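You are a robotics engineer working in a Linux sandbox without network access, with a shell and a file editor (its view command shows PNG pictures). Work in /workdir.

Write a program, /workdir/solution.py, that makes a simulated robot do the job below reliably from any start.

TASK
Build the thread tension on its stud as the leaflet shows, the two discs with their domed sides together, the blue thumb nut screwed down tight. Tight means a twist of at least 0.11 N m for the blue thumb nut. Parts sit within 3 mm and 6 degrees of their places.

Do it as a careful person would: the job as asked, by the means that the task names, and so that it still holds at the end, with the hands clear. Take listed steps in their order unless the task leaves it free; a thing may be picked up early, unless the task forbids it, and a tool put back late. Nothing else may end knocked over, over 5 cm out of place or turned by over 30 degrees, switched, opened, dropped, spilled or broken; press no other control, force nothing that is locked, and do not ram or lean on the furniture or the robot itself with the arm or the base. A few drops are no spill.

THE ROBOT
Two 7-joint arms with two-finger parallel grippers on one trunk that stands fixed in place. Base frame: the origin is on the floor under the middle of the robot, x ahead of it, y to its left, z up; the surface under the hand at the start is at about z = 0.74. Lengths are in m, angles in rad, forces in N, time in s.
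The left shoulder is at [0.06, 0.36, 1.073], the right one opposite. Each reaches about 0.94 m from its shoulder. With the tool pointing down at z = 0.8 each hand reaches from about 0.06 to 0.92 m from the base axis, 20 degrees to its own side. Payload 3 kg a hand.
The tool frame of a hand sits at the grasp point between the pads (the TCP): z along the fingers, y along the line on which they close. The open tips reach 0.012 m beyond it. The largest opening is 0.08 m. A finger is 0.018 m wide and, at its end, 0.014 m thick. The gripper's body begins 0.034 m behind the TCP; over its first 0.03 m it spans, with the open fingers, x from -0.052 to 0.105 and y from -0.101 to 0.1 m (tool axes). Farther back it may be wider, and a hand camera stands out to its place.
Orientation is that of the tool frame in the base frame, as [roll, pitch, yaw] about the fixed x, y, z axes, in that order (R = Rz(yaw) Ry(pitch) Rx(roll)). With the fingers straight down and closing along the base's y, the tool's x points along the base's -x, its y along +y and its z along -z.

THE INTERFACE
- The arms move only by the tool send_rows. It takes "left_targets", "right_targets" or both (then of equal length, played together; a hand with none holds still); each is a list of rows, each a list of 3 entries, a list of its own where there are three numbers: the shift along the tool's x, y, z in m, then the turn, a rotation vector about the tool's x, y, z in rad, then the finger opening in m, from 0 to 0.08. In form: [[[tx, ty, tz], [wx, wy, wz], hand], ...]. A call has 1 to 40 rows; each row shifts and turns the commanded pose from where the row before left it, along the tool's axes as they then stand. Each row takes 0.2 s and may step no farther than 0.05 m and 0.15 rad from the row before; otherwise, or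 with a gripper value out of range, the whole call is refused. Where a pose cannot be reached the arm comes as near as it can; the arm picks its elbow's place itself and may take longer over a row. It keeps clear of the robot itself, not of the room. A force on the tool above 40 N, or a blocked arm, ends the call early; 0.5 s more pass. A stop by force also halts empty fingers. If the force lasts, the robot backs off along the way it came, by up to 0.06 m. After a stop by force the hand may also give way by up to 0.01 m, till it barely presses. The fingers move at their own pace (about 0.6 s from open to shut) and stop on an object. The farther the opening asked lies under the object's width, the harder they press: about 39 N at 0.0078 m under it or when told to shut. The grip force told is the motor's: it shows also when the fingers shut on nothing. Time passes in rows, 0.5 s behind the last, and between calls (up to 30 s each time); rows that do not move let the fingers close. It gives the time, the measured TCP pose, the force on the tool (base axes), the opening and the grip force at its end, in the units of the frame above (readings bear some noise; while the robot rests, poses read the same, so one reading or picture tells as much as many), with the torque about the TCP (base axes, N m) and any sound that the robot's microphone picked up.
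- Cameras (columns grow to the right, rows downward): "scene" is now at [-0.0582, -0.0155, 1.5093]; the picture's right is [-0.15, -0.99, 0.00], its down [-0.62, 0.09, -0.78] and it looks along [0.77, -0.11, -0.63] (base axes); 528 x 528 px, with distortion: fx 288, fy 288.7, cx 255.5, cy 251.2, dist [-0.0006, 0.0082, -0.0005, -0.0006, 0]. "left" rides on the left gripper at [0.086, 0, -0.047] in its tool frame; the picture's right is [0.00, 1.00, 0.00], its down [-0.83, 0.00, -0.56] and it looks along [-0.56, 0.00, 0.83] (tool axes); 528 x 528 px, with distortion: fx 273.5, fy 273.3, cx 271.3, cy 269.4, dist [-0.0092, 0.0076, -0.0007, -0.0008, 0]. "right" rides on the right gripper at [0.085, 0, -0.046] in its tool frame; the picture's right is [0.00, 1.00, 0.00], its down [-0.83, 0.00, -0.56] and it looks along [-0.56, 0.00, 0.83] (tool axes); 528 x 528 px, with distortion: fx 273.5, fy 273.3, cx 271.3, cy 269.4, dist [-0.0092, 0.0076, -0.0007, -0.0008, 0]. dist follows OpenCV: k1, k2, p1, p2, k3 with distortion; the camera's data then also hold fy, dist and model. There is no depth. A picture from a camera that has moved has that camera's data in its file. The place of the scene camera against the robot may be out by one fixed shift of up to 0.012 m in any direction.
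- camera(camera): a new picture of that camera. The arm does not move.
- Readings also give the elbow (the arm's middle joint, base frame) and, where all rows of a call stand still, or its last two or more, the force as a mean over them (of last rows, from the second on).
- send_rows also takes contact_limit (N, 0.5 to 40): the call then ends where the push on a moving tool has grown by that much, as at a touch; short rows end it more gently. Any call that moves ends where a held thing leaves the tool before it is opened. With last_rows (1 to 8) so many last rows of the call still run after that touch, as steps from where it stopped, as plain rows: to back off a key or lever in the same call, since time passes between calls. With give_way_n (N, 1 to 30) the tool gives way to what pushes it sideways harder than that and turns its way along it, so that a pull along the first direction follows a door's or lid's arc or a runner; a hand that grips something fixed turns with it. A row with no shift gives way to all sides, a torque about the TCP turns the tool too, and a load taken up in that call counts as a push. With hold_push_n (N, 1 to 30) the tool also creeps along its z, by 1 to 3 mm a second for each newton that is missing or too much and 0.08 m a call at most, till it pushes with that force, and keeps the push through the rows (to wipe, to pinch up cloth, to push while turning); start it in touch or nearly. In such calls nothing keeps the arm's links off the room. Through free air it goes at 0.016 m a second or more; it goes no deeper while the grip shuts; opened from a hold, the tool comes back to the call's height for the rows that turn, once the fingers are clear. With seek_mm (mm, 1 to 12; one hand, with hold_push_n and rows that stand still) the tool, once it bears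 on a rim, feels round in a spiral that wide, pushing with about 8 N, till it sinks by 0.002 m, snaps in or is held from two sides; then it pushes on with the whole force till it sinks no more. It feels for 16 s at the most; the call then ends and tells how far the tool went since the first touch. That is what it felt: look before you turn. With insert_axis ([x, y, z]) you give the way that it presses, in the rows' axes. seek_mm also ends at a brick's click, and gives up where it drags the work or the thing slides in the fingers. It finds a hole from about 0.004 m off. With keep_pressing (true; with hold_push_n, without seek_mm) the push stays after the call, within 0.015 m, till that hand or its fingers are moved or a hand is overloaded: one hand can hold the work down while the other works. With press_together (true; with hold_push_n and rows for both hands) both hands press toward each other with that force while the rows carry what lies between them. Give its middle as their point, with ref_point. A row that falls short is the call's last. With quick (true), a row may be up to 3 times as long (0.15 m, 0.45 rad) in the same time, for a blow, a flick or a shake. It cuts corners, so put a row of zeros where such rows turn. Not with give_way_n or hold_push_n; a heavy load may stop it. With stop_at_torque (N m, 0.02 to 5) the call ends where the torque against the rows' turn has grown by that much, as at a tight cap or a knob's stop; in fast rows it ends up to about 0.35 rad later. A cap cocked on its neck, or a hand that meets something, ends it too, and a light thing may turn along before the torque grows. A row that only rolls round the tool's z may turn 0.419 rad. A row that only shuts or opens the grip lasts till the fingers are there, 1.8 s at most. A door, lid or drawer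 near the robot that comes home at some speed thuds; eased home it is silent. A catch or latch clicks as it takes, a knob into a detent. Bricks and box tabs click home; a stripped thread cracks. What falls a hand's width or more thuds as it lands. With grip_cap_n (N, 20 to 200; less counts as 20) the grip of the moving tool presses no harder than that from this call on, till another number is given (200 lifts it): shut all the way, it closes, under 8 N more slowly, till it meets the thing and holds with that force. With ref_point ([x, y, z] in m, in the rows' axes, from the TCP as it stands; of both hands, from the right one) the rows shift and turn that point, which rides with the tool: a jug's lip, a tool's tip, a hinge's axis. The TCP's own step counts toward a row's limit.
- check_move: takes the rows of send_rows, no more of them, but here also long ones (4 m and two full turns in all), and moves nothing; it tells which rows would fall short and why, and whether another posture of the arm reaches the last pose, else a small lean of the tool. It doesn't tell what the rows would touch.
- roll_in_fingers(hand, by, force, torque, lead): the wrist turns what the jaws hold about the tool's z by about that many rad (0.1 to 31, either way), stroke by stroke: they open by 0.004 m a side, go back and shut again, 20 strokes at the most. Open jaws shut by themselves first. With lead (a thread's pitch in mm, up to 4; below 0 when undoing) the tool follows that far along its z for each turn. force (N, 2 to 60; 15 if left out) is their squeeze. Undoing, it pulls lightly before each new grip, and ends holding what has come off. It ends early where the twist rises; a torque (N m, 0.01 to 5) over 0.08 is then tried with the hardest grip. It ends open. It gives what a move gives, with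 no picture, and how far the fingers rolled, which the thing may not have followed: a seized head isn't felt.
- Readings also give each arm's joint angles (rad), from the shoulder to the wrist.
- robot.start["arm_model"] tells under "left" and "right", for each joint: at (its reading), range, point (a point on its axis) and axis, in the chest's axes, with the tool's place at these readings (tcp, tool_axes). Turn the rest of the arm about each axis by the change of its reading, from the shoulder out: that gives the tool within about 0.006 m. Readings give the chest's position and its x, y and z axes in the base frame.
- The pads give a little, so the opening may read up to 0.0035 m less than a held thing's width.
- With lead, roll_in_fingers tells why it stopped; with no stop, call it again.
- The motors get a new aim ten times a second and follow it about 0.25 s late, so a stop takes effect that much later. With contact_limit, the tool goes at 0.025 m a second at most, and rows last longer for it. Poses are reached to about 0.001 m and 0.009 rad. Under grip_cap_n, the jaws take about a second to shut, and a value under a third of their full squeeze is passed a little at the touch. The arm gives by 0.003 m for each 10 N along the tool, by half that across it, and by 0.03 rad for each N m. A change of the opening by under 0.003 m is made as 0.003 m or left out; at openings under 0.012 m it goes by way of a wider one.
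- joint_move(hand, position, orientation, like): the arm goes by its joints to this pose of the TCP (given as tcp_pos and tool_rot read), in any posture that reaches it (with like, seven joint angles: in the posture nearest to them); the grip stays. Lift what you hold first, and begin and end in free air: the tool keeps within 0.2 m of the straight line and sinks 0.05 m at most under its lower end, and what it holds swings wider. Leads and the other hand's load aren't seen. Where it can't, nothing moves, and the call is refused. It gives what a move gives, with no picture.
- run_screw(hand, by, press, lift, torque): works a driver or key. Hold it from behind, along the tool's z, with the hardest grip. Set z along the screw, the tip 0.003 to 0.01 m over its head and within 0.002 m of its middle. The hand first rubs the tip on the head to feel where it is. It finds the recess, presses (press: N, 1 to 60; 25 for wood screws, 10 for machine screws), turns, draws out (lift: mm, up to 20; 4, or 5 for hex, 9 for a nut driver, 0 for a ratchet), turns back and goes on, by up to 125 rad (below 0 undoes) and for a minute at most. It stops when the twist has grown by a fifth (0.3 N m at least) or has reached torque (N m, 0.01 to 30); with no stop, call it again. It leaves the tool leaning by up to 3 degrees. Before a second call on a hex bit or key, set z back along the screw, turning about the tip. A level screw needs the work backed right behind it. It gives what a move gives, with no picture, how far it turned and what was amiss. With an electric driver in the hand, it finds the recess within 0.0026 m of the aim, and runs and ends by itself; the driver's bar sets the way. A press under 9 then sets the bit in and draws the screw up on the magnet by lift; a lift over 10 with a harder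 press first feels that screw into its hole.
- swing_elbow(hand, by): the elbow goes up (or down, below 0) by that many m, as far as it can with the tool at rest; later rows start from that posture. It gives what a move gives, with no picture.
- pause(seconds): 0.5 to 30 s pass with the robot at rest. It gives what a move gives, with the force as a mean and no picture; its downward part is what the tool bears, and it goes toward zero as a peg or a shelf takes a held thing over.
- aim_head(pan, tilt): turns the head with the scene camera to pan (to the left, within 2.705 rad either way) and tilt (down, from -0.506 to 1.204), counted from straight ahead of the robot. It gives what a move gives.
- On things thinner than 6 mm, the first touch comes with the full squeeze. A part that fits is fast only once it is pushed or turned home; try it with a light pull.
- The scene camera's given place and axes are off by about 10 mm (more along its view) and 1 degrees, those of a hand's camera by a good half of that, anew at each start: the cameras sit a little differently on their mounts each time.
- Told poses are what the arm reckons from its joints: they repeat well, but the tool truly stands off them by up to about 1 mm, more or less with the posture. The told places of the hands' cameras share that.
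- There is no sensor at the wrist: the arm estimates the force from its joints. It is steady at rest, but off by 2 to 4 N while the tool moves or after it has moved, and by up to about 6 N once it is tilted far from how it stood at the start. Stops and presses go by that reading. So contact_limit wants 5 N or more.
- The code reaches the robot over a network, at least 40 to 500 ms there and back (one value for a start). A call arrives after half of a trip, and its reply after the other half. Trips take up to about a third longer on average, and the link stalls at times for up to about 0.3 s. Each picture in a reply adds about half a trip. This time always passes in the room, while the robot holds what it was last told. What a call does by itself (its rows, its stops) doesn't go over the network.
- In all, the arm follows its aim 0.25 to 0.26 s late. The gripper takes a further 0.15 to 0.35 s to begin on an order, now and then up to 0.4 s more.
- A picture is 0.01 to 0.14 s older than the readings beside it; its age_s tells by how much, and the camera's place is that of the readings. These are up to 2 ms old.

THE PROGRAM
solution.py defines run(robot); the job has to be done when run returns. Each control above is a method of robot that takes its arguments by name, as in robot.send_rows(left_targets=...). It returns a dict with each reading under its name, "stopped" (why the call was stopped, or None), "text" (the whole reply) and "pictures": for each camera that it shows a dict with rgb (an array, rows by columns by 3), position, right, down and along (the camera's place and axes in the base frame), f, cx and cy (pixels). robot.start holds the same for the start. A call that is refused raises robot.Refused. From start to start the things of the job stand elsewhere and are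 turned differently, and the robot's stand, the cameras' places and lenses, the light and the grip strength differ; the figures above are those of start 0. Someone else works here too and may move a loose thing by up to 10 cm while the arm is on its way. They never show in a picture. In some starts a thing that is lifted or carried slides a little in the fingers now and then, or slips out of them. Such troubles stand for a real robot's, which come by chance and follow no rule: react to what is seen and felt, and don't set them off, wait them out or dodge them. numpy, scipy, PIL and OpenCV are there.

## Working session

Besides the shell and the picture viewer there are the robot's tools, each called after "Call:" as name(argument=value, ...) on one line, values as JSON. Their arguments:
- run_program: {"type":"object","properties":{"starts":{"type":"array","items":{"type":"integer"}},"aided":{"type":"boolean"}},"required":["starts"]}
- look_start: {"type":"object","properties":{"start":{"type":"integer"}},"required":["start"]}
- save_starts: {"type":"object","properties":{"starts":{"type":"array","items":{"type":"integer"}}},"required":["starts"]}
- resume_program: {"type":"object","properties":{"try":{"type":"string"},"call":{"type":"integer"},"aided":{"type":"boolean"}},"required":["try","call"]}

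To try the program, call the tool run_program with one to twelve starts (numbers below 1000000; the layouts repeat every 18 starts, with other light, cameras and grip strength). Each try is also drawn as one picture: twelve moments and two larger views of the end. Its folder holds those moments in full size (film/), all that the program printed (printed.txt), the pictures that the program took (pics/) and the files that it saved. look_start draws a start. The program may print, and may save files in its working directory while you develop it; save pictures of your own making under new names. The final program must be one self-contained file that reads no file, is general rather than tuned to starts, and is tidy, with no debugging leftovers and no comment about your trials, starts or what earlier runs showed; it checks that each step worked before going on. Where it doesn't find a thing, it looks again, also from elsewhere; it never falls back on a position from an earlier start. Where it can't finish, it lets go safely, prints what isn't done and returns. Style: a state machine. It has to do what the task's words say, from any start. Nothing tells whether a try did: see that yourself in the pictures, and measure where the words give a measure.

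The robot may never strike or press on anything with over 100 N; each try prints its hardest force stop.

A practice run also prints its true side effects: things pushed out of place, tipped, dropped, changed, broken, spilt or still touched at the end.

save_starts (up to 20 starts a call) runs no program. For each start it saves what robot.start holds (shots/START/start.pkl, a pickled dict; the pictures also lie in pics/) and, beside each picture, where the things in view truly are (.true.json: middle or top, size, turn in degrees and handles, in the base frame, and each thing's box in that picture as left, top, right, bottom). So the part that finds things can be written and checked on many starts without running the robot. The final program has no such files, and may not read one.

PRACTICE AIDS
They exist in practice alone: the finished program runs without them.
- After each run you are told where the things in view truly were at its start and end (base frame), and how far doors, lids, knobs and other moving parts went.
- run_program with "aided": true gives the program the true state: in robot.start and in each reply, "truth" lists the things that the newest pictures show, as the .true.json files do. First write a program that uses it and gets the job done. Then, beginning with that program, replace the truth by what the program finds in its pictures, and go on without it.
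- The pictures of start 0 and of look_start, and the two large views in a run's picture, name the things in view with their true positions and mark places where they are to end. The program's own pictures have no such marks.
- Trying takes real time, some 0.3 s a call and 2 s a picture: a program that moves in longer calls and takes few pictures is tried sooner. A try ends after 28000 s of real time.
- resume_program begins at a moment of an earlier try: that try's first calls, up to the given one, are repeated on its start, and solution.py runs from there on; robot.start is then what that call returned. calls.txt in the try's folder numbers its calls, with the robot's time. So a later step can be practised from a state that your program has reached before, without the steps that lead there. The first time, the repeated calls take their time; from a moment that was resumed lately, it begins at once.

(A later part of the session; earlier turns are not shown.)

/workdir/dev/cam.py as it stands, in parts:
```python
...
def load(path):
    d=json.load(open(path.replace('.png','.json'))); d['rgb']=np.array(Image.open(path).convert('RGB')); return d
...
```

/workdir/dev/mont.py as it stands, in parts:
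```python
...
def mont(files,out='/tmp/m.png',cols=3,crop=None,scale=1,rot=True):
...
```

```bash
cd /workdir && ls -la . dev runs && cat dev/p1_geometry.py
```

```text
.:
total 36
drwxr-xr-x  7 agent agent 4096 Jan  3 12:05 .
drwxr-xr-x 22 root  root  4096 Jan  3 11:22 ..
drwxr-xr-x  2 agent agent 4096 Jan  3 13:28 dev
drwxr-xr-x  2 agent agent 4096 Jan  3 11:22 pics
drwxr-xr-x 15 agent agent 4096 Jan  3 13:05 runs
drwxr-xr-x 20 agent agent 4096 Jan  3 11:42 shots
-rw-r--r--  1 agent agent 3075 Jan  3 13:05 solution.py
drwxr-xr-x  3 agent agent 4096 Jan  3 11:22 start0

dev:
total 92
drwxr-xr-x 2 agent agent  4096 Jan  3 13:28 .
drwxr-xr-x 7 agent agent  4096 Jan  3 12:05 ..
-rw-r--r-- 1 agent agent  1717 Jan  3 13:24 cal0.py
-rw-r--r-- 1 agent agent  1445 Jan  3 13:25 cal1.py
-rw-r--r-- 1 agent agent  1837 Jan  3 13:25 cal2.py
-rw-r--r-- 1 agent agent  1575 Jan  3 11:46 cam.py
-rw-r--r-- 1 agent agent  1425 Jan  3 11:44 e1.py
-rw-r--r-- 1 agent agent  1728 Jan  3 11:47 e2.py
-rw-r--r-- 1 agent agent   461 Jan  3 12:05 e3.py
-rw-r--r-- 1 agent agent  1806 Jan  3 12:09 e4.py
-rw-r--r-- 1 agent agent  2013 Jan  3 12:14 e5.py
-rw-r--r-- 1 agent agent   648 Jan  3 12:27 e6.py
-rw-r--r-- 1 agent agent   750 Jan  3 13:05 e7.py
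-rw-r--r-- 1 agent agent  3869 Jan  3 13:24 fit.py
-rw-r--r-- 1 agent agent   176 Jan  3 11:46 fix0.npy
-rw-r--r-- 1 agent agent  2325 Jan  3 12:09 lib.py
-rw-r--r-- 1 agent agent   667 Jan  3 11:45 mont.py
-rw-r--r-- 1 agent agent 13563 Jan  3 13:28 p1_geometry.py
-rw-r--r-- 1 agent agent   652 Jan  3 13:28 t_cal.py
-rw-r--r-- 1 agent agent   288 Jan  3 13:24 x0.npy

runs:
total 60
drwxr-xr-x 15 agent agent 4096 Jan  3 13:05 .
drwxr-xr-x  7 agent agent 4096 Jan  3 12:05 ..
drwxr-xr-x  4 agent agent 4096 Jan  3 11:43 002_start0
drwxr-xr-x  4 agent agent 4096 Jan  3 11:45 003_start0
drwxr-xr-x  4 agent agent 4096 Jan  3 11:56 004_start0
drwxr-xr-x  4 agent agent 4096 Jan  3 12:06 005_start1
drwxr-xr-x  4 agent agent 4096 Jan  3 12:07 005_start10
drwxr-xr-x  4 agent agent 4096 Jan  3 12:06 005_start12
drwxr-xr-x  4 agent agent 4096 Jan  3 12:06 005_start17
drwxr-xr-x  4 agent agent 4096 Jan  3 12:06 005_start5
drwxr-xr-x  4 agent agent 4096 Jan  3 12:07 005_start8
drwxr-xr-x  4 agent agent 4096 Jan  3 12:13 006_start0
drwxr-xr-x  4 agent agent 4096 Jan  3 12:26 007_start0
drwxr-xr-x  4 agent agent 4096 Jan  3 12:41 008_start0
drwxr-xr-x  4 agent agent 4096 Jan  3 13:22 009_start0
"""Builds the thread tension on its stud: felt, two discs dome to dome, brass washer, spring, stop washer, nut."""
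from dataclasses import dataclass
from functools import cached_property

import cv2
import numpy as np
from scipy import ndimage
from scipy.spatial.transform import Rotation

UP = np.array([0.0, 0.0, 1.0])
DOWN_TOOL = np.diag([-1.0, 1.0, -1.0])


def turn(axis, angle):
    return Rotation.from_euler(axis, angle).as_matrix()


def rotvec(vector):
    return Rotation.from_rotvec(vector).as_matrix()


def upright(yaw=0.0):
    """Tool axes with the fingers straight down and the camera looking toward yaw."""
    return turn("z", yaw) @ DOWN_TOOL


def rings(profile, count=40):
    """Points of a body of revolution given as (radius, height) pairs."""
    angle = np.linspace(0, 2 * np.pi, count, endpoint=False)
    return np.vstack([np.c_[r * np.cos(angle), r * np.sin(angle), np.full(count, z)] for r, z in profile])


def rounded_rectangle(half_x, half_y, radius, z):
    arc = np.linspace(0, np.pi / 2, 7)
    return np.vstack([np.c_[sx * (half_x - radius) + radius * np.cos(arc + k * np.pi / 2),
                            sy * (half_y - radius) + radius * np.sin(arc + k * np.pi / 2), np.full(7, z)]
                      for k, (sx, sy) in enumerate([(1, 1), (-1, 1), (-1, -1), (1, -1)])])


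def bevelled(radius, low, high, bevel):
    return ((radius - bevel, low), (radius, low + bevel), (radius, high - bevel), (radius - bevel, high))


# ---------------------------------------------------------------- the things of the job

@dataclass(frozen=True)
class Part:
    name: str
    colour: str
    profile: tuple      # (radius, height) of its outline, from the underside up
    creases: tuple      # rings that show on its upper side
    grip_height: float  # where the TCP goes, above the underside

    @property
    def radius(self):
        return max(r for r, _ in self.profile)

    @property
    def height(self):
        return max(z for _, z in self.profile)


FELT = Part("red felt washer", "red", bevelled(0.0149, 0, 0.0042, 0.0006), ((0.0036, 0.0041),), 0.009)
DOME_UP = Part("tension disc, dome up", "steel", ((0.017, 0), (0.017, 0.0022), (0.005, 0.0044)),
               ((0.017, 0.0022), (0.0038, 0.0043)), 0.009)
DOME_DOWN = Part("tension disc, dome down", "steel", ((0.005, 0), (0.017, 0.0022), (0.017, 0.0044)),
                 ((0.017, 0.0044), (0.0038, 0.0043)), 0.009)
BRASS = Part("brass release washer", "brass", bevelled(0.0135, 0, 0.004, 0.0005), ((0.0038, 0.004),), 0.009)
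SPRING = Part("cone spring", "wire", ((0.0106, 0), (0.0113, 0.0008), (0.0076, 0.0167), (0.0069, 0.0175)), (), 0.009)
STOP = Part("black stop washer", "black", bevelled(0.010, 0, 0.004, 0.0006), (), 0.009)
NUT = Part("blue thumb nut", "blue", ((0.007, 0),) + bevelled(0.0119, 0.003, 0.012, 0.0006), ((0.0032, 0.0116),), 0.013)
LEAFLET_ORDER = (FELT, DOME_UP, DOME_DOWN, BRASS, SPRING, STOP, NUT)

TABLE_Z = 0.74                                  # first guess; measured again from the stud's base
BOARD_TOP, PEG_TOP, PLATE_TOP = 0.010, 0.022, 0.038     # above the table
STUD_LENGTH = 0.048
PLATE = np.vstack([rounded_rectangle(0.0298, 0.0477, 0.012, z) for z in (0, -0.0074)])
STUD = ((0.003, 0), (0.003, STUD_LENGTH - 0.0011), (0.0019, STUD_LENGTH))

# The black pad of one finger in tool axes, y counted from half the opening, and its four sharp edges.
PAD = np.array([[-0.0077, 0.0025, -0.0063], [-0.0077, 0.0079, -0.0063], [0.0088, 0.0081, -0.006],
                [0.0088, 0.0094, -0.006], [0.0088, 0.0094, 0.0095], [0.0088, 0.002, 0.0095]])
PAD_EDGES = np.array([[0, 1], [1, 2], [3, 4], [4, 5], [6, 7], [7, 8], [9, 10], [10, 11]])
FINGER = np.array([[x, y, z] for x in (-0.01, 0.01)
                   for y, z in ((-0.001, 0.012), (0.015, 0.012), (-0.001, -0.007), (0.012, -0.036), (0.036, -0.036))])
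MOUNT_SPREAD = np.array([0.008, 0.008, 0.015, 0.01, 0.01, 0.01])    # how far a hand camera may sit off its told place


def both_fingers(points, opening):
    one = points + [0, opening / 2, 0]
    return np.vstack([one, one * [1, -1, 1]])


# ---------------------------------------------------------------- pictures

class View:
    """A picture with its camera. fix = the camera's shift and turn from its told place, in its own axes."""

    def __init__(self, picture, fix=np.zeros(6), mount=None, opening=0.08):
        self.rgb = np.ascontiguousarray(picture["rgb"])
        self.size = self.rgb.shape[0]
        u, _, vt = np.linalg.svd(np.array([picture["right"], picture["down"], picture["along"]], float).T)
        self.told_axes, self.told_place = u @ vt, np.array(picture["position"], float)
        self.focal = np.array([picture["f"], picture.get("fy", picture["f"])])
        self.centre = np.array([picture["cx"], picture["cy"]])
        self.dist = np.array(picture.get("dist", np.zeros(5)), float)
        self.fix, self.opening = fix, opening
        if mount is not None:
            self.tool_axes = self.told_axes @ mount[0].T
            self.tcp = self.told_place - self.tool_axes @ mount[1]

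    def camera(self, fix=None):
        fix = self.fix if fix is None else fix
        return self.told_axes @ rotvec(fix[3:]), self.told_place + self.told_axes @ fix[:3]

    def pixels(self, points, fix=None):
        axes, place = self.camera(fix)
        seen = (points - place) @ axes
        depth = np.maximum(seen[..., 2], 0.01)
        x, y = np.clip(seen[..., 0] / depth, -2, 2), np.clip(seen[..., 1] / depth, -2, 2)
        k1, k2, p1, p2, k3 = self.dist
        r2 = x * x + y * y
        gain = 1 + r2 * (k1 + r2 * (k2 + r2 * k3))
        return np.stack([x * gain + 2 * p1 * x * y + p2 * (r2 + 2 * x * x),
                         y * gain + 2 * p2 * x * y + p1 * (r2 + 2 * y * y)], -1) * self.focal + self.centre

    def from_tool(self, points):
        return points @ self.tool_axes.T + self.tcp

    def along_sight(self, point, z):
        """The point at height z that hides, or is hidden by, the given one."""
        place = self.camera()[1]
        return place + (point - place) * (z - place[2]) / (point[2] - place[2])

    def covered_by(self, bodies, margin=2):
        mask = np.zeros((self.size, self.size), np.uint8)
        for points in bodies:
            cv2.fillConvexPoly(mask, cv2.convexHull(self.pixels(points).round().astype(np.int32)), 1)
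        return cv2.dilate(mask, np.ones((2 * margin + 1,) * 2, np.uint8)) > 0

    @cached_property
    def hand_mask(self):
        mask = self.covered_by(np.split(self.from_tool(both_fingers(FINGER, self.opening)), 2))
        mask[int(self.pixels(self.from_tool(np.array([0.012, 0, -0.024])))[1]):] = True
        return mask

    @cached_property
    def soft(self):
        return cv2.GaussianBlur(self.rgb.astype(np.float32), (0, 0), 0.6)

    @cached_property
    def edge_maps(self):
        """How clearly an edge runs through each pixel, for eight directions of its normal."""
        blurred = cv2.GaussianBlur(self.soft, (0, 0), 1.0)
        gx, gy = (cv2.Sobel(blurred, cv2.CV_32F, *order) / 8 for order in ((1, 0), (0, 1)))
        xx, xy, yy = (gx * gx).sum(2), (gx * gy).sum(2), (gy * gy).sum(2)
        slope = [np.sqrt(np.abs(c * c * xx + 2 * c * s * xy + s * s * yy))
                 for c, s in ((float(np.cos(a)), float(np.sin(a))) for a in np.arange(8) * np.pi / 8)]
        return np.stack([np.tanh(np.maximum(slope[k] - slope[k - 4], 0) / 6) for k in range(8)])


# ---------------------------------------------------------------- fitting outlines to edges

def silhouette(pixels):
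    corners = cv2.convexHull(pixels.astype(np.float32), returnPoints=False).ravel()
    return np.c_[corners, np.roll(corners, -1)]


def closed_line(pixels):
    return np.c_[np.arange(len(pixels)), np.roll(np.arange(len(pixels)), -1)]


@dataclass
class Outline:
    """Lines of a model in one picture: corners(parameters) gives pixels, lines(pixels) the pairs that are joined."""
    view: View
    corners: object
    lines: object = silhouette
    hidden: np.ndarray = None

    def trace(self, parameters, gap=1.5):
        """Points along the lines in view: their pixels, their normals, and how they are mixed from the corners."""
        pixels = self.corners(parameters)
        pairs = self.lines(pixels)
        length = np.linalg.norm(pixels[pairs[:, 1]] - pixels[pairs[:, 0]], axis=1) + 1e-9
        ends = np.cumsum(length)
        way = np.arange(gap / 2, ends[-1], gap)
        k = np.searchsorted(ends, way)
        share = 1 - (ends[k] - way) / length[k]
        mix = np.zeros((len(k), len(pixels)))
        mix[np.arange(len(k)), pairs[k, 0]], mix[np.arange(len(k)), pairs[k, 1]] = 1 - share, share
        at = mix @ pixels
        normal = (pixels[pairs[k, 1]] - pixels[pairs[k, 0]])[:, ::-1] * [1, -1] / length[k, None]
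        shown = ((at > 4) & (at < self.view.size - 5)).all(1)
        if self.hidden is not None:
            shown[shown] = ~self.hidden[at[shown, 1].round().astype(int), at[shown, 0].round().astype(int)]
        return at[shown], normal[shown], mix[shown]


def nearest_edges(image, at, normal, reach):
    """Offset along each normal to the likeliest edge, and that edge's contrast."""
    steps = np.arange(-reach - 1, reach + 1.01, 0.5)
    profile = 0
    for side in (-1, 0, 1):
        where = (at + side * normal[:, ::-1] * [1, -1])[:, None] + steps[:, None] * normal[:, None]
        profile = profile + cv2.remap(image, where.astype(np.float32), None, cv2.INTER_CUBIC,
                                      borderMode=cv2.BORDER_REPLICATE) / 3
    slope, steps = np.linalg.norm(profile[:, 2:] - profile[:, :-2], axis=2), steps[1:-1]
    peaks = (slope[:, 1:-1] >= slope[:, :-2]) & (slope[:, 1:-1] > slope[:, 2:])
    merit = peaks * np.sqrt(slope[:, 1:-1]) * np.exp(-0.5 * (steps[1:-1] / reach) ** 2)
    k, row = merit.argmax(1) + 1, np.arange(len(at))
    before, top, after = slope[row, k - 1], slope[row, k], slope[row, k + 1]
    fraction = np.clip((before - after) / np.minimum(before - 2 * top + after, -1e-6), -1, 1)
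    return steps[k] + 0.25 * fraction, top * peaks.any(1)


def fit(outlines, expected, spread, start=None, reaches=(4, 3, 2, 1.5, 1.5)):
    """Parameters that lay the outlines on edges, and for each outline the share of it that lies on one."""
    expected, firmness = np.array(expected, float), np.array(spread, float) ** -2
    x = expected.copy() if start is None else np.array(start, float)
    for reach in reaches:
        rows, offsets, contrasts = [], [], []
        for outline in outlines:
            at, normal, mix = outline.trace(x)
            offset, contrast = nearest_edges(outline.view.soft, at, normal, reach) if len(at) else (np.zeros(0),) * 2
            moved = [mix @ outline.corners(x + step) - at for step in np.eye(len(x)) * 1e-6]
            rows.append(np.stack([(m * normal).sum(1) / 1e-6 for m in moved], 1))
            offsets.append(offset)
            contrasts.append(contrast)
        jacobian, offset = np.vstack(rows), np.concatenate(offsets)
        trust, step = np.clip((np.concatenate(contrasts) - 2) / 8, 0, 1), np.zeros(len(x))
        for power in (1, 1, 1, 2, 2, 2):
            weight = 2 * trust / (1 + ((offset - jacobian @ step) / (reach / 4)) ** 2) ** power
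            step = np.linalg.solve(jacobian.T @ (jacobian * weight[:, None]) + np.diag(firmness),
                                   jacobian.T @ (weight * offset) + firmness * (expected - x))
        x = x + step
    support = [np.mean((np.abs(o - r @ step) < 0.8) & (c > 3.5)) if len(o) else 0.0
               for r, o, c in zip(rows, offsets, contrasts)]
    return x, np.array(support)


def slide(outlines, x, directions, span):
    """Coarse search within span pixels: the parameters, changed along two directions, and how well they suit."""
    total, count = np.zeros((2 * span + 1,) * 2, np.float32), 0
    maps = outlines[0].view.edge_maps
    size = maps.shape[1]
    for outline in outlines:
        at, normal, _ = outline.trace(x, gap=2.5)
        bins = np.round(np.arctan2(normal[:, 1], normal[:, 0]) / (np.pi / 8)).astype(int) % 8
        for (u, v), k in zip(at.round().astype(int), bins):
            top, left = max(v - span, 0), max(u - span, 0)
            patch = maps[k, top:min(v + span + 1, size), left:min(u + span + 1, size)]
            total[top - v + span:, left - u + span:][:patch.shape[0], :patch.shape[1]] += patch
        count += len(at)
    v, u = np.unravel_index(total.argmax(), total.shape)
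    middle = lambda values: outlines[0].corners(values).mean(0)
    target = middle(x) + [u - span, v - span]
    for _ in range(2):
        response = np.stack([middle(x + 1e-4 * d) - middle(x) for d in directions], 1) / 1e-4
        x = x + np.linalg.lstsq(response, target - middle(x), rcond=None)[0] @ directions
    return x, total.max() / max(count, 1)


def pad_outline(view):
    """The finger pads, as a function of the camera's fix (the first six parameters)."""
    points = view.from_tool(both_fingers(PAD, view.opening))
    return Outline(view, lambda x: view.pixels(points, x[:6]), lambda pixels: PAD_EDGES)


def calibrate_on_pads(view):
    """The camera's fix from where the finger pads show, and how well they were seen."""
    outlines = [pad_outline(view)]
    guesses = [slide(outlines, np.array([0, 0, depth, 0, 0, 0]), np.eye(6)[:2], 60)
               for depth in np.arange(-0.036, 0.03, 0.002)]
    start = max(guesses, key=lambda guess: guess[1])[0]
    fix, support = fit(outlines, np.zeros(6), MOUNT_SPREAD * [2, 2, 2, 0.2, 0.2, 1], start)
    return fix, support[0]
```

```bash
cd /workdir && cat dev/lib.py dev/t_cal.py dev/mont.py dev/cam.py && cat dev/e7.py
```

```text
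import numpy as np, cv2, pickle
from scipy.spatial.transform import Rotation as Rot

def rot_of(rpy): return Rot.from_euler('xyz', rpy).as_matrix()
DOWN = np.diag([-1., 1., -1.])
def tool(yaw=0., pitch=0., roll=0.):
    return Rot.from_euler('z', yaw).as_matrix() @ Rot.from_euler('y', -pitch).as_matrix() @ Rot.from_euler('x', roll).as_matrix() @ DOWN
LOG=[]
class Arm:
    def __init__(s, robot, name, st=None):
        s.robot, s.name = robot, name
        s.take(robot.start); s.w = s.last[name+'_width']; s.aim=s.R
    def take(s,r):
        s.last=r; s.p=np.array(r[s.name+'_tcp_pos']); s.R=rot_of(r[s.name+'_tool_rot']); return r
    def rows(s, p, R, w, step=0.03, ang=0.12, n=1):
        rv = Rot.from_matrix(s.R.T @ R).as_rotvec()
        n = max(n, int(np.ceil(np.linalg.norm(p-s.p)/step)), int(np.ceil(np.linalg.norm(rv)/ang)))
        out=[]; Rc=s.R
        for i in range(n):
            out.append([list(map(float,Rc.T@((p-s.p)/n))), list(map(float,rv/n)), float(w)])
            Rc = Rc@Rot.from_rotvec(rv/n).as_matrix()
        return out
    def send(s,rows,**kw):
        r=s.take(s.robot.send_rows(**{s.name+'_targets': rows}, **kw))
        if r['stopped']: print('   STOP',r['stopped'][:150])
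        return r
    def go(s, p=None, R=None, w=None, step=0.04, ang=0.14, n=1, **kw):
        p = s.p if p is None else np.array(p,float); s.aim = s.aim if R is None else R; s.w = s.w if w is None else w
        rows = s.rows(p,s.aim,s.w,step,ang,n)
        for i in range(0,len(rows),40):
            r=s.send(rows[i:i+40],**kw)
            if r['stopped']: break
        return r
    def fine(s,p,tol=0.0003,**kw):
        e=[]
        for i in range(4):
            s.go(p,**(kw if i==0 else {})); e.append(((s.p-p)*1e3).round(1).tolist())
            if np.linalg.norm(s.p-p)<tol: break
        return e
    def grip(s,w,n=1,**kw):
        s.w=w; return s.send([[[0,0,0],[0,0,0],w]]*n,**kw)
    def rep(s,tag,extra=''):
        r=s.last; n=s.name
        print(tag, r['time'], r[n+'_tcp_pos'], 'F',r[n+'_force'],'w',r[n+'_width'],r[n+'_gripper_force'], r.get('sound',''),extra)
    def shot(s,tag,k=None):
        r=s.robot.camera(camera=s.name); LOG.append((tag,s.name,r,s.last))
        t=[(t['centre'],t['tilt']) for t in r.get('truth',[]) if t['name']==k]
        if k: s.rep(tag,t)
        return t
from p1_geometry import *
import pickle,time
np.set_printoptions(precision=1,suppress=True,linewidth=150)
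def mount_of(d,h):
    v=View(d['pictures'][h]); Rt=Rotation.from_euler('xyz',d[h+'_tool_rot']).as_matrix(); return Rt.T@v.told_axes, Rt.T@(v.told_place-d[h+'_tcp_pos'])
def start_view(s,h):
    d=pickle.load(open(f'../shots/{s}/start.pkl','rb')); v=View(d['pictures'][h],mount=mount_of(d,h)); v.fix,v.sup=calibrate_on_pads(v); v.mount=mount_of(d,h); return v
if __name__=='__main__':
  t=time.time()
  for s in range(18):
    print(s,*[f'{v.fix*1e3} {v.sup:.2f}' for v in (start_view(s,h) for h in('left','right'))])
  print((time.time()-t)/36)
import sys
from PIL import Image, ImageDraw
def mont(files,out='/tmp/m.png',cols=3,crop=None,scale=1,rot=True):
    ims=[]
    for f in files:
        im=Image.open(f).convert('RGB') if isinstance(f,str) else Image.fromarray(f)
        if crop: im=im.crop(crop)
        if rot: im=im.rotate(180)
        im=im.resize((int(im.width*scale),int(im.height*scale)),Image.BICUBIC)
        if isinstance(f,str): ImageDraw.Draw(im).text((3,3),f.split('/')[-1],fill=(255,255,0))
        ims.append(im)
    w,h=ims[0].size; rows=(len(ims)+cols-1)//cols
    M=Image.new('RGB',(w*cols,h*rows))
    for i,im in enumerate(ims): M.paste(im,((i%cols)*w,(i//cols)*h))
    M.save(out)
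import numpy as np, cv2, json
from scipy.spatial.transform import Rotation as Rot
from PIL import Image
def load(path):
    d=json.load(open(path.replace('.png','.json'))); d['rgb']=np.array(Image.open(path).convert('RGB')); return d
class View:
    def __init__(s,pic,fix=np.zeros(6)):
        s.pic=pic; s.rgb=pic['rgb']
        M=np.array([pic['right'],pic['down'],pic['along']],float).T
        u,_,vt=np.linalg.svd(M); s.R0=u@vt; s.p0=np.array(pic['position'],float)
        s.K=np.array([[pic['f'],0,pic['cx']],[0,pic.get('fy',pic['f']),pic['cy']],[0,0,1]]); s.d=np.array(pic['dist'],float)
        s.set(fix)
    def set(s,fix):
        s.p=s.p0+s.R0@fix[:3]; s.R=s.R0@Rot.from_rotvec(fix[3:]).as_matrix(); return s
    def px(s,P):
        c=(np.asarray(P,float)-s.p)@s.R; x=c[...,0]/c[...,2]; y=c[...,1]/c[...,2]; r=x*x+y*y
        k1,k2,p1,p2,k3=s.d; g=1+r*(k1+r*(k2+r*k3))
        return np.stack([s.K[0,0]*(x*g+2*p1*x*y+p2*(r+2*x*x))+s.K[0,2], s.K[1,1]*(y*g+p1*(r+2*y*y)+2*p2*x*y)+s.K[1,2]],-1)
    def ray(s,uv):
        n=cv2.undistortPoints(np.array(uv,float).reshape(-1,1,2),s.K,s.d).reshape(-1,2)
        v=np.c_[n,np.ones(len(n))]@s.R.T; v/=np.linalg.norm(v,axis=1)[:,None]; return v.reshape(np.shape(uv)[:-1]+(3,))
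    def onz(s,uv,z):
        v=s.ray(uv); return s.p+v*((z-s.p[2])/v[...,2])[...,None]
    def ortho(s,c,half,res,z):
        g=np.arange(-half,half,res); X,Y=np.meshgrid(c[0]-g,c[1]-g,indexing='ij')
        uv=s.px(np.stack([X,Y,np.full_like(X,z)],-1)).astype(np.float32)
        return cv2.remap(s.rgb,uv[...,0],uv[...,1],cv2.INTER_CUBIC)
def run(robot):
    A=Arm(robot,'right'); A.aim=tool(0,0)
    def tr():
        r=robot.camera(camera='right'); LOG.append(('nut','right',r,A.last))
        print('   ',[(t['name'][:4],t['centre'][2],t['yaw'],t['tilt']) for t in r['truth'] if t['name'][:4] in('blue','blac')])
    for by,tq in [(31,0.05),(31,0.05),(3,0.12),(3,0.16),(3,0.2),(3,0.2),(3,0.25),(3,0.3),(3,0.4),(3,0.55),(3,0.8)]:
        r=A.take(robot.roll_in_fingers(hand='right',by=by,force=15,torque=tq,lead=1.0))
        print(tq,r['time'],r['right_tcp_pos'],r['right_tool_rot'][2],r['stopped'],r['fingers rolled'],r['strokes'],{k:r[k] for k in r if k not in robot.start and 'mean' not in k and k not in('fingers rolled','strokes')}); tr()
    pickle.dump(LOG,open('log.pkl','wb'))
```

View /workdir/start0/pics/000_scene.png

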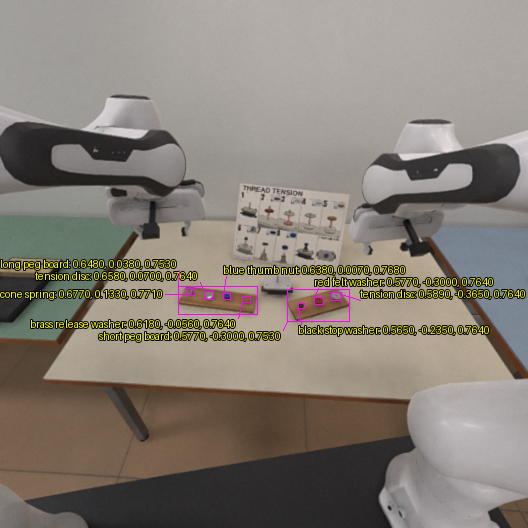

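```bash
cd /workdir/dev && python3 -c "
from mont import mont
mont([f'../shots/{s}/pics/'+[f for f in sorted(__import__('os').listdir(f'../shots/{s}/pics')) if f.endswith('scene.png')][0] for s in (1,3,7,10,12,17)],'/tmp/m.png',3,rot=False)
"; ls ../shots/1/pics; python3 -c "
import json
d=json.load(open('/workdir/shots/1/pics/000_scene.true.json'))
for t in d['things']: print(t)
"
```

```text
000_left.json
000_left.png
000_left.true.json
000_right.json
000_right.png
000_right.true.json
000_scene.json
000_scene.png
000_scene.true.json
{'name': 'red felt washer', 'centre': [0.71, -0.095, 0.764], 'size': [0.03, 0.03, 0.004], 'yaw': -55.0, 'tilt': 0, 'foot_top_z': [0.762, 0.766], 'box': [302, 268, 309, 273]}
{'name': 'tension disc', 'centre': [0.743, 0.371, 0.764], 'size': [0.034, 0.034, 0.004], 'yaw': -91.0, 'tilt': 0, 'foot_top_z': [0.762, 0.766], 'box': [203, 253, 210, 259]}
{'name': 'tension disc', 'centre': [0.748, -0.149, 0.764], 'size': [0.034, 0.034, 0.004], 'yaw': -55.0, 'tilt': 180, 'foot_top_z': [0.762, 0.766], 'box': [313, 263, 322, 268]}
{'name': 'brass release washer', 'centre': [0.741, 0.239, 0.764], 'size': [0.027, 0.027, 0.004], 'yaw': -91.0, 'tilt': 0, 'foot_top_z': [0.762, 0.766]}
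{'name': 'cone spring', 'centre': [0.743, 0.437, 0.771], 'size': [0.023, 0.023, 0.018], 'yaw': -91.0, 'tilt': 0, 'foot_top_z': [0.762, 0.78]}
{'name': 'black stop washer', 'centre': [0.673, -0.041, 0.764], 'size': [0.02, 0.02, 0.004], 'yaw': -55.0, 'tilt': 0, 'foot_top_z': [0.762, 0.766]}
{'name': 'blue thumb nut', 'centre': [0.742, 0.305, 0.768], 'size': [0.024, 0.024, 0.012], 'yaw': -91.0, 'tilt': 0, 'foot_top_z': [0.762, 0.774], 'box': [218, 254, 223, 259]}
{'name': 'long peg board', 'centre': [0.742, 0.338, 0.753], 'size': [0.264, 0.08, 0.027], 'yaw': -91.0, 'tilt': 0, 'foot_top_z': [0.74, 0.767], 'box': [185, 250, 242, 269]}
{'name': 'short peg board', 'centre': [0.71, -0.095, 0.753], 'size': [0.198, 0.08, 0.027], 'yaw': -55.0, 'tilt': 0, 'foot_top_z': [0.74, 0.767], 'box': [281, 260, 328, 287]}
```

View /tmp/m.png

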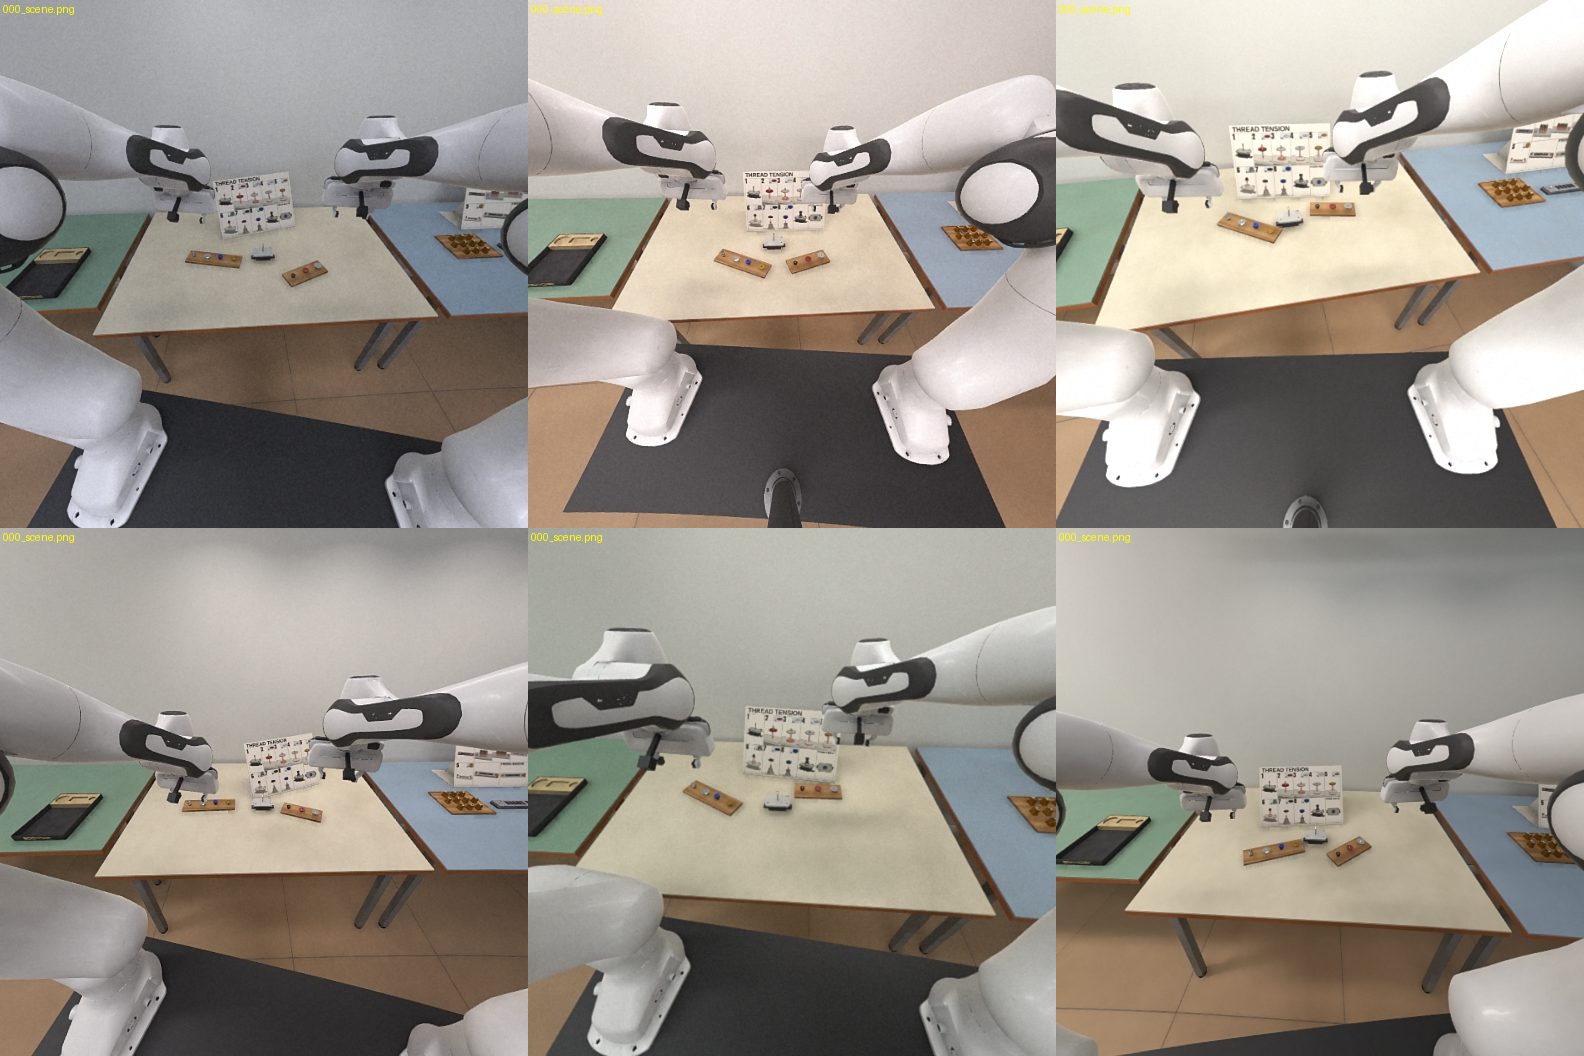

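```bash
cd /workdir/dev && python3 -c "
from mont import mont
import pickle
ims=[]
for s in (1,10,17):
    L=pickle.load(open(f'../runs/005_start{s}/log.pkl','rb'))
    for tag,h,r,last in L:
        print(s,tag,h,last[h+'_tcp_pos'],last[h+'_tool_rot'])
        ims.append(r['pictures'][h]['rgb'])
mont(ims,'/tmp/m.png',4,scale=0.9)
"
```

```text
1 a left [0.4998, 0.28, 1.0397] [3.14, 0.004, -3.142]
1 a right [0.5014, -0.2193, 1.0396] [-3.141, 0.0, 3.14]
1 b left [0.5799, 0.1616, 0.9799] [-3.142, 0.0, 3.142]
1 b right [0.58, -0.1604, 0.9803] [-3.141, 0.0, 3.14]
10 a left [0.5001, 0.2803, 1.0399] [3.14, -0.002, -3.141]
10 a right [0.4992, -0.2198, 1.0401] [3.14, 0.0, -3.142]
10 b left [0.5792, 0.1599, 0.9801] [3.14, -0.002, -3.141]
10 b right [0.58, -0.159, 0.98] [-3.14, -0.003, 3.14]
17 a left [0.4993, 0.2796, 1.0401] [-3.14, 0.002, 3.142]
17 a right [0.4997, -0.2198, 1.0398] [-3.138, 0.0, -3.142]
17 b left [0.5799, 0.1592, 0.9804] [3.14, -0.004, 3.141]
17 b right [0.5801, -0.1594, 0.9797] [-3.14, -0.004, 3.141]
```

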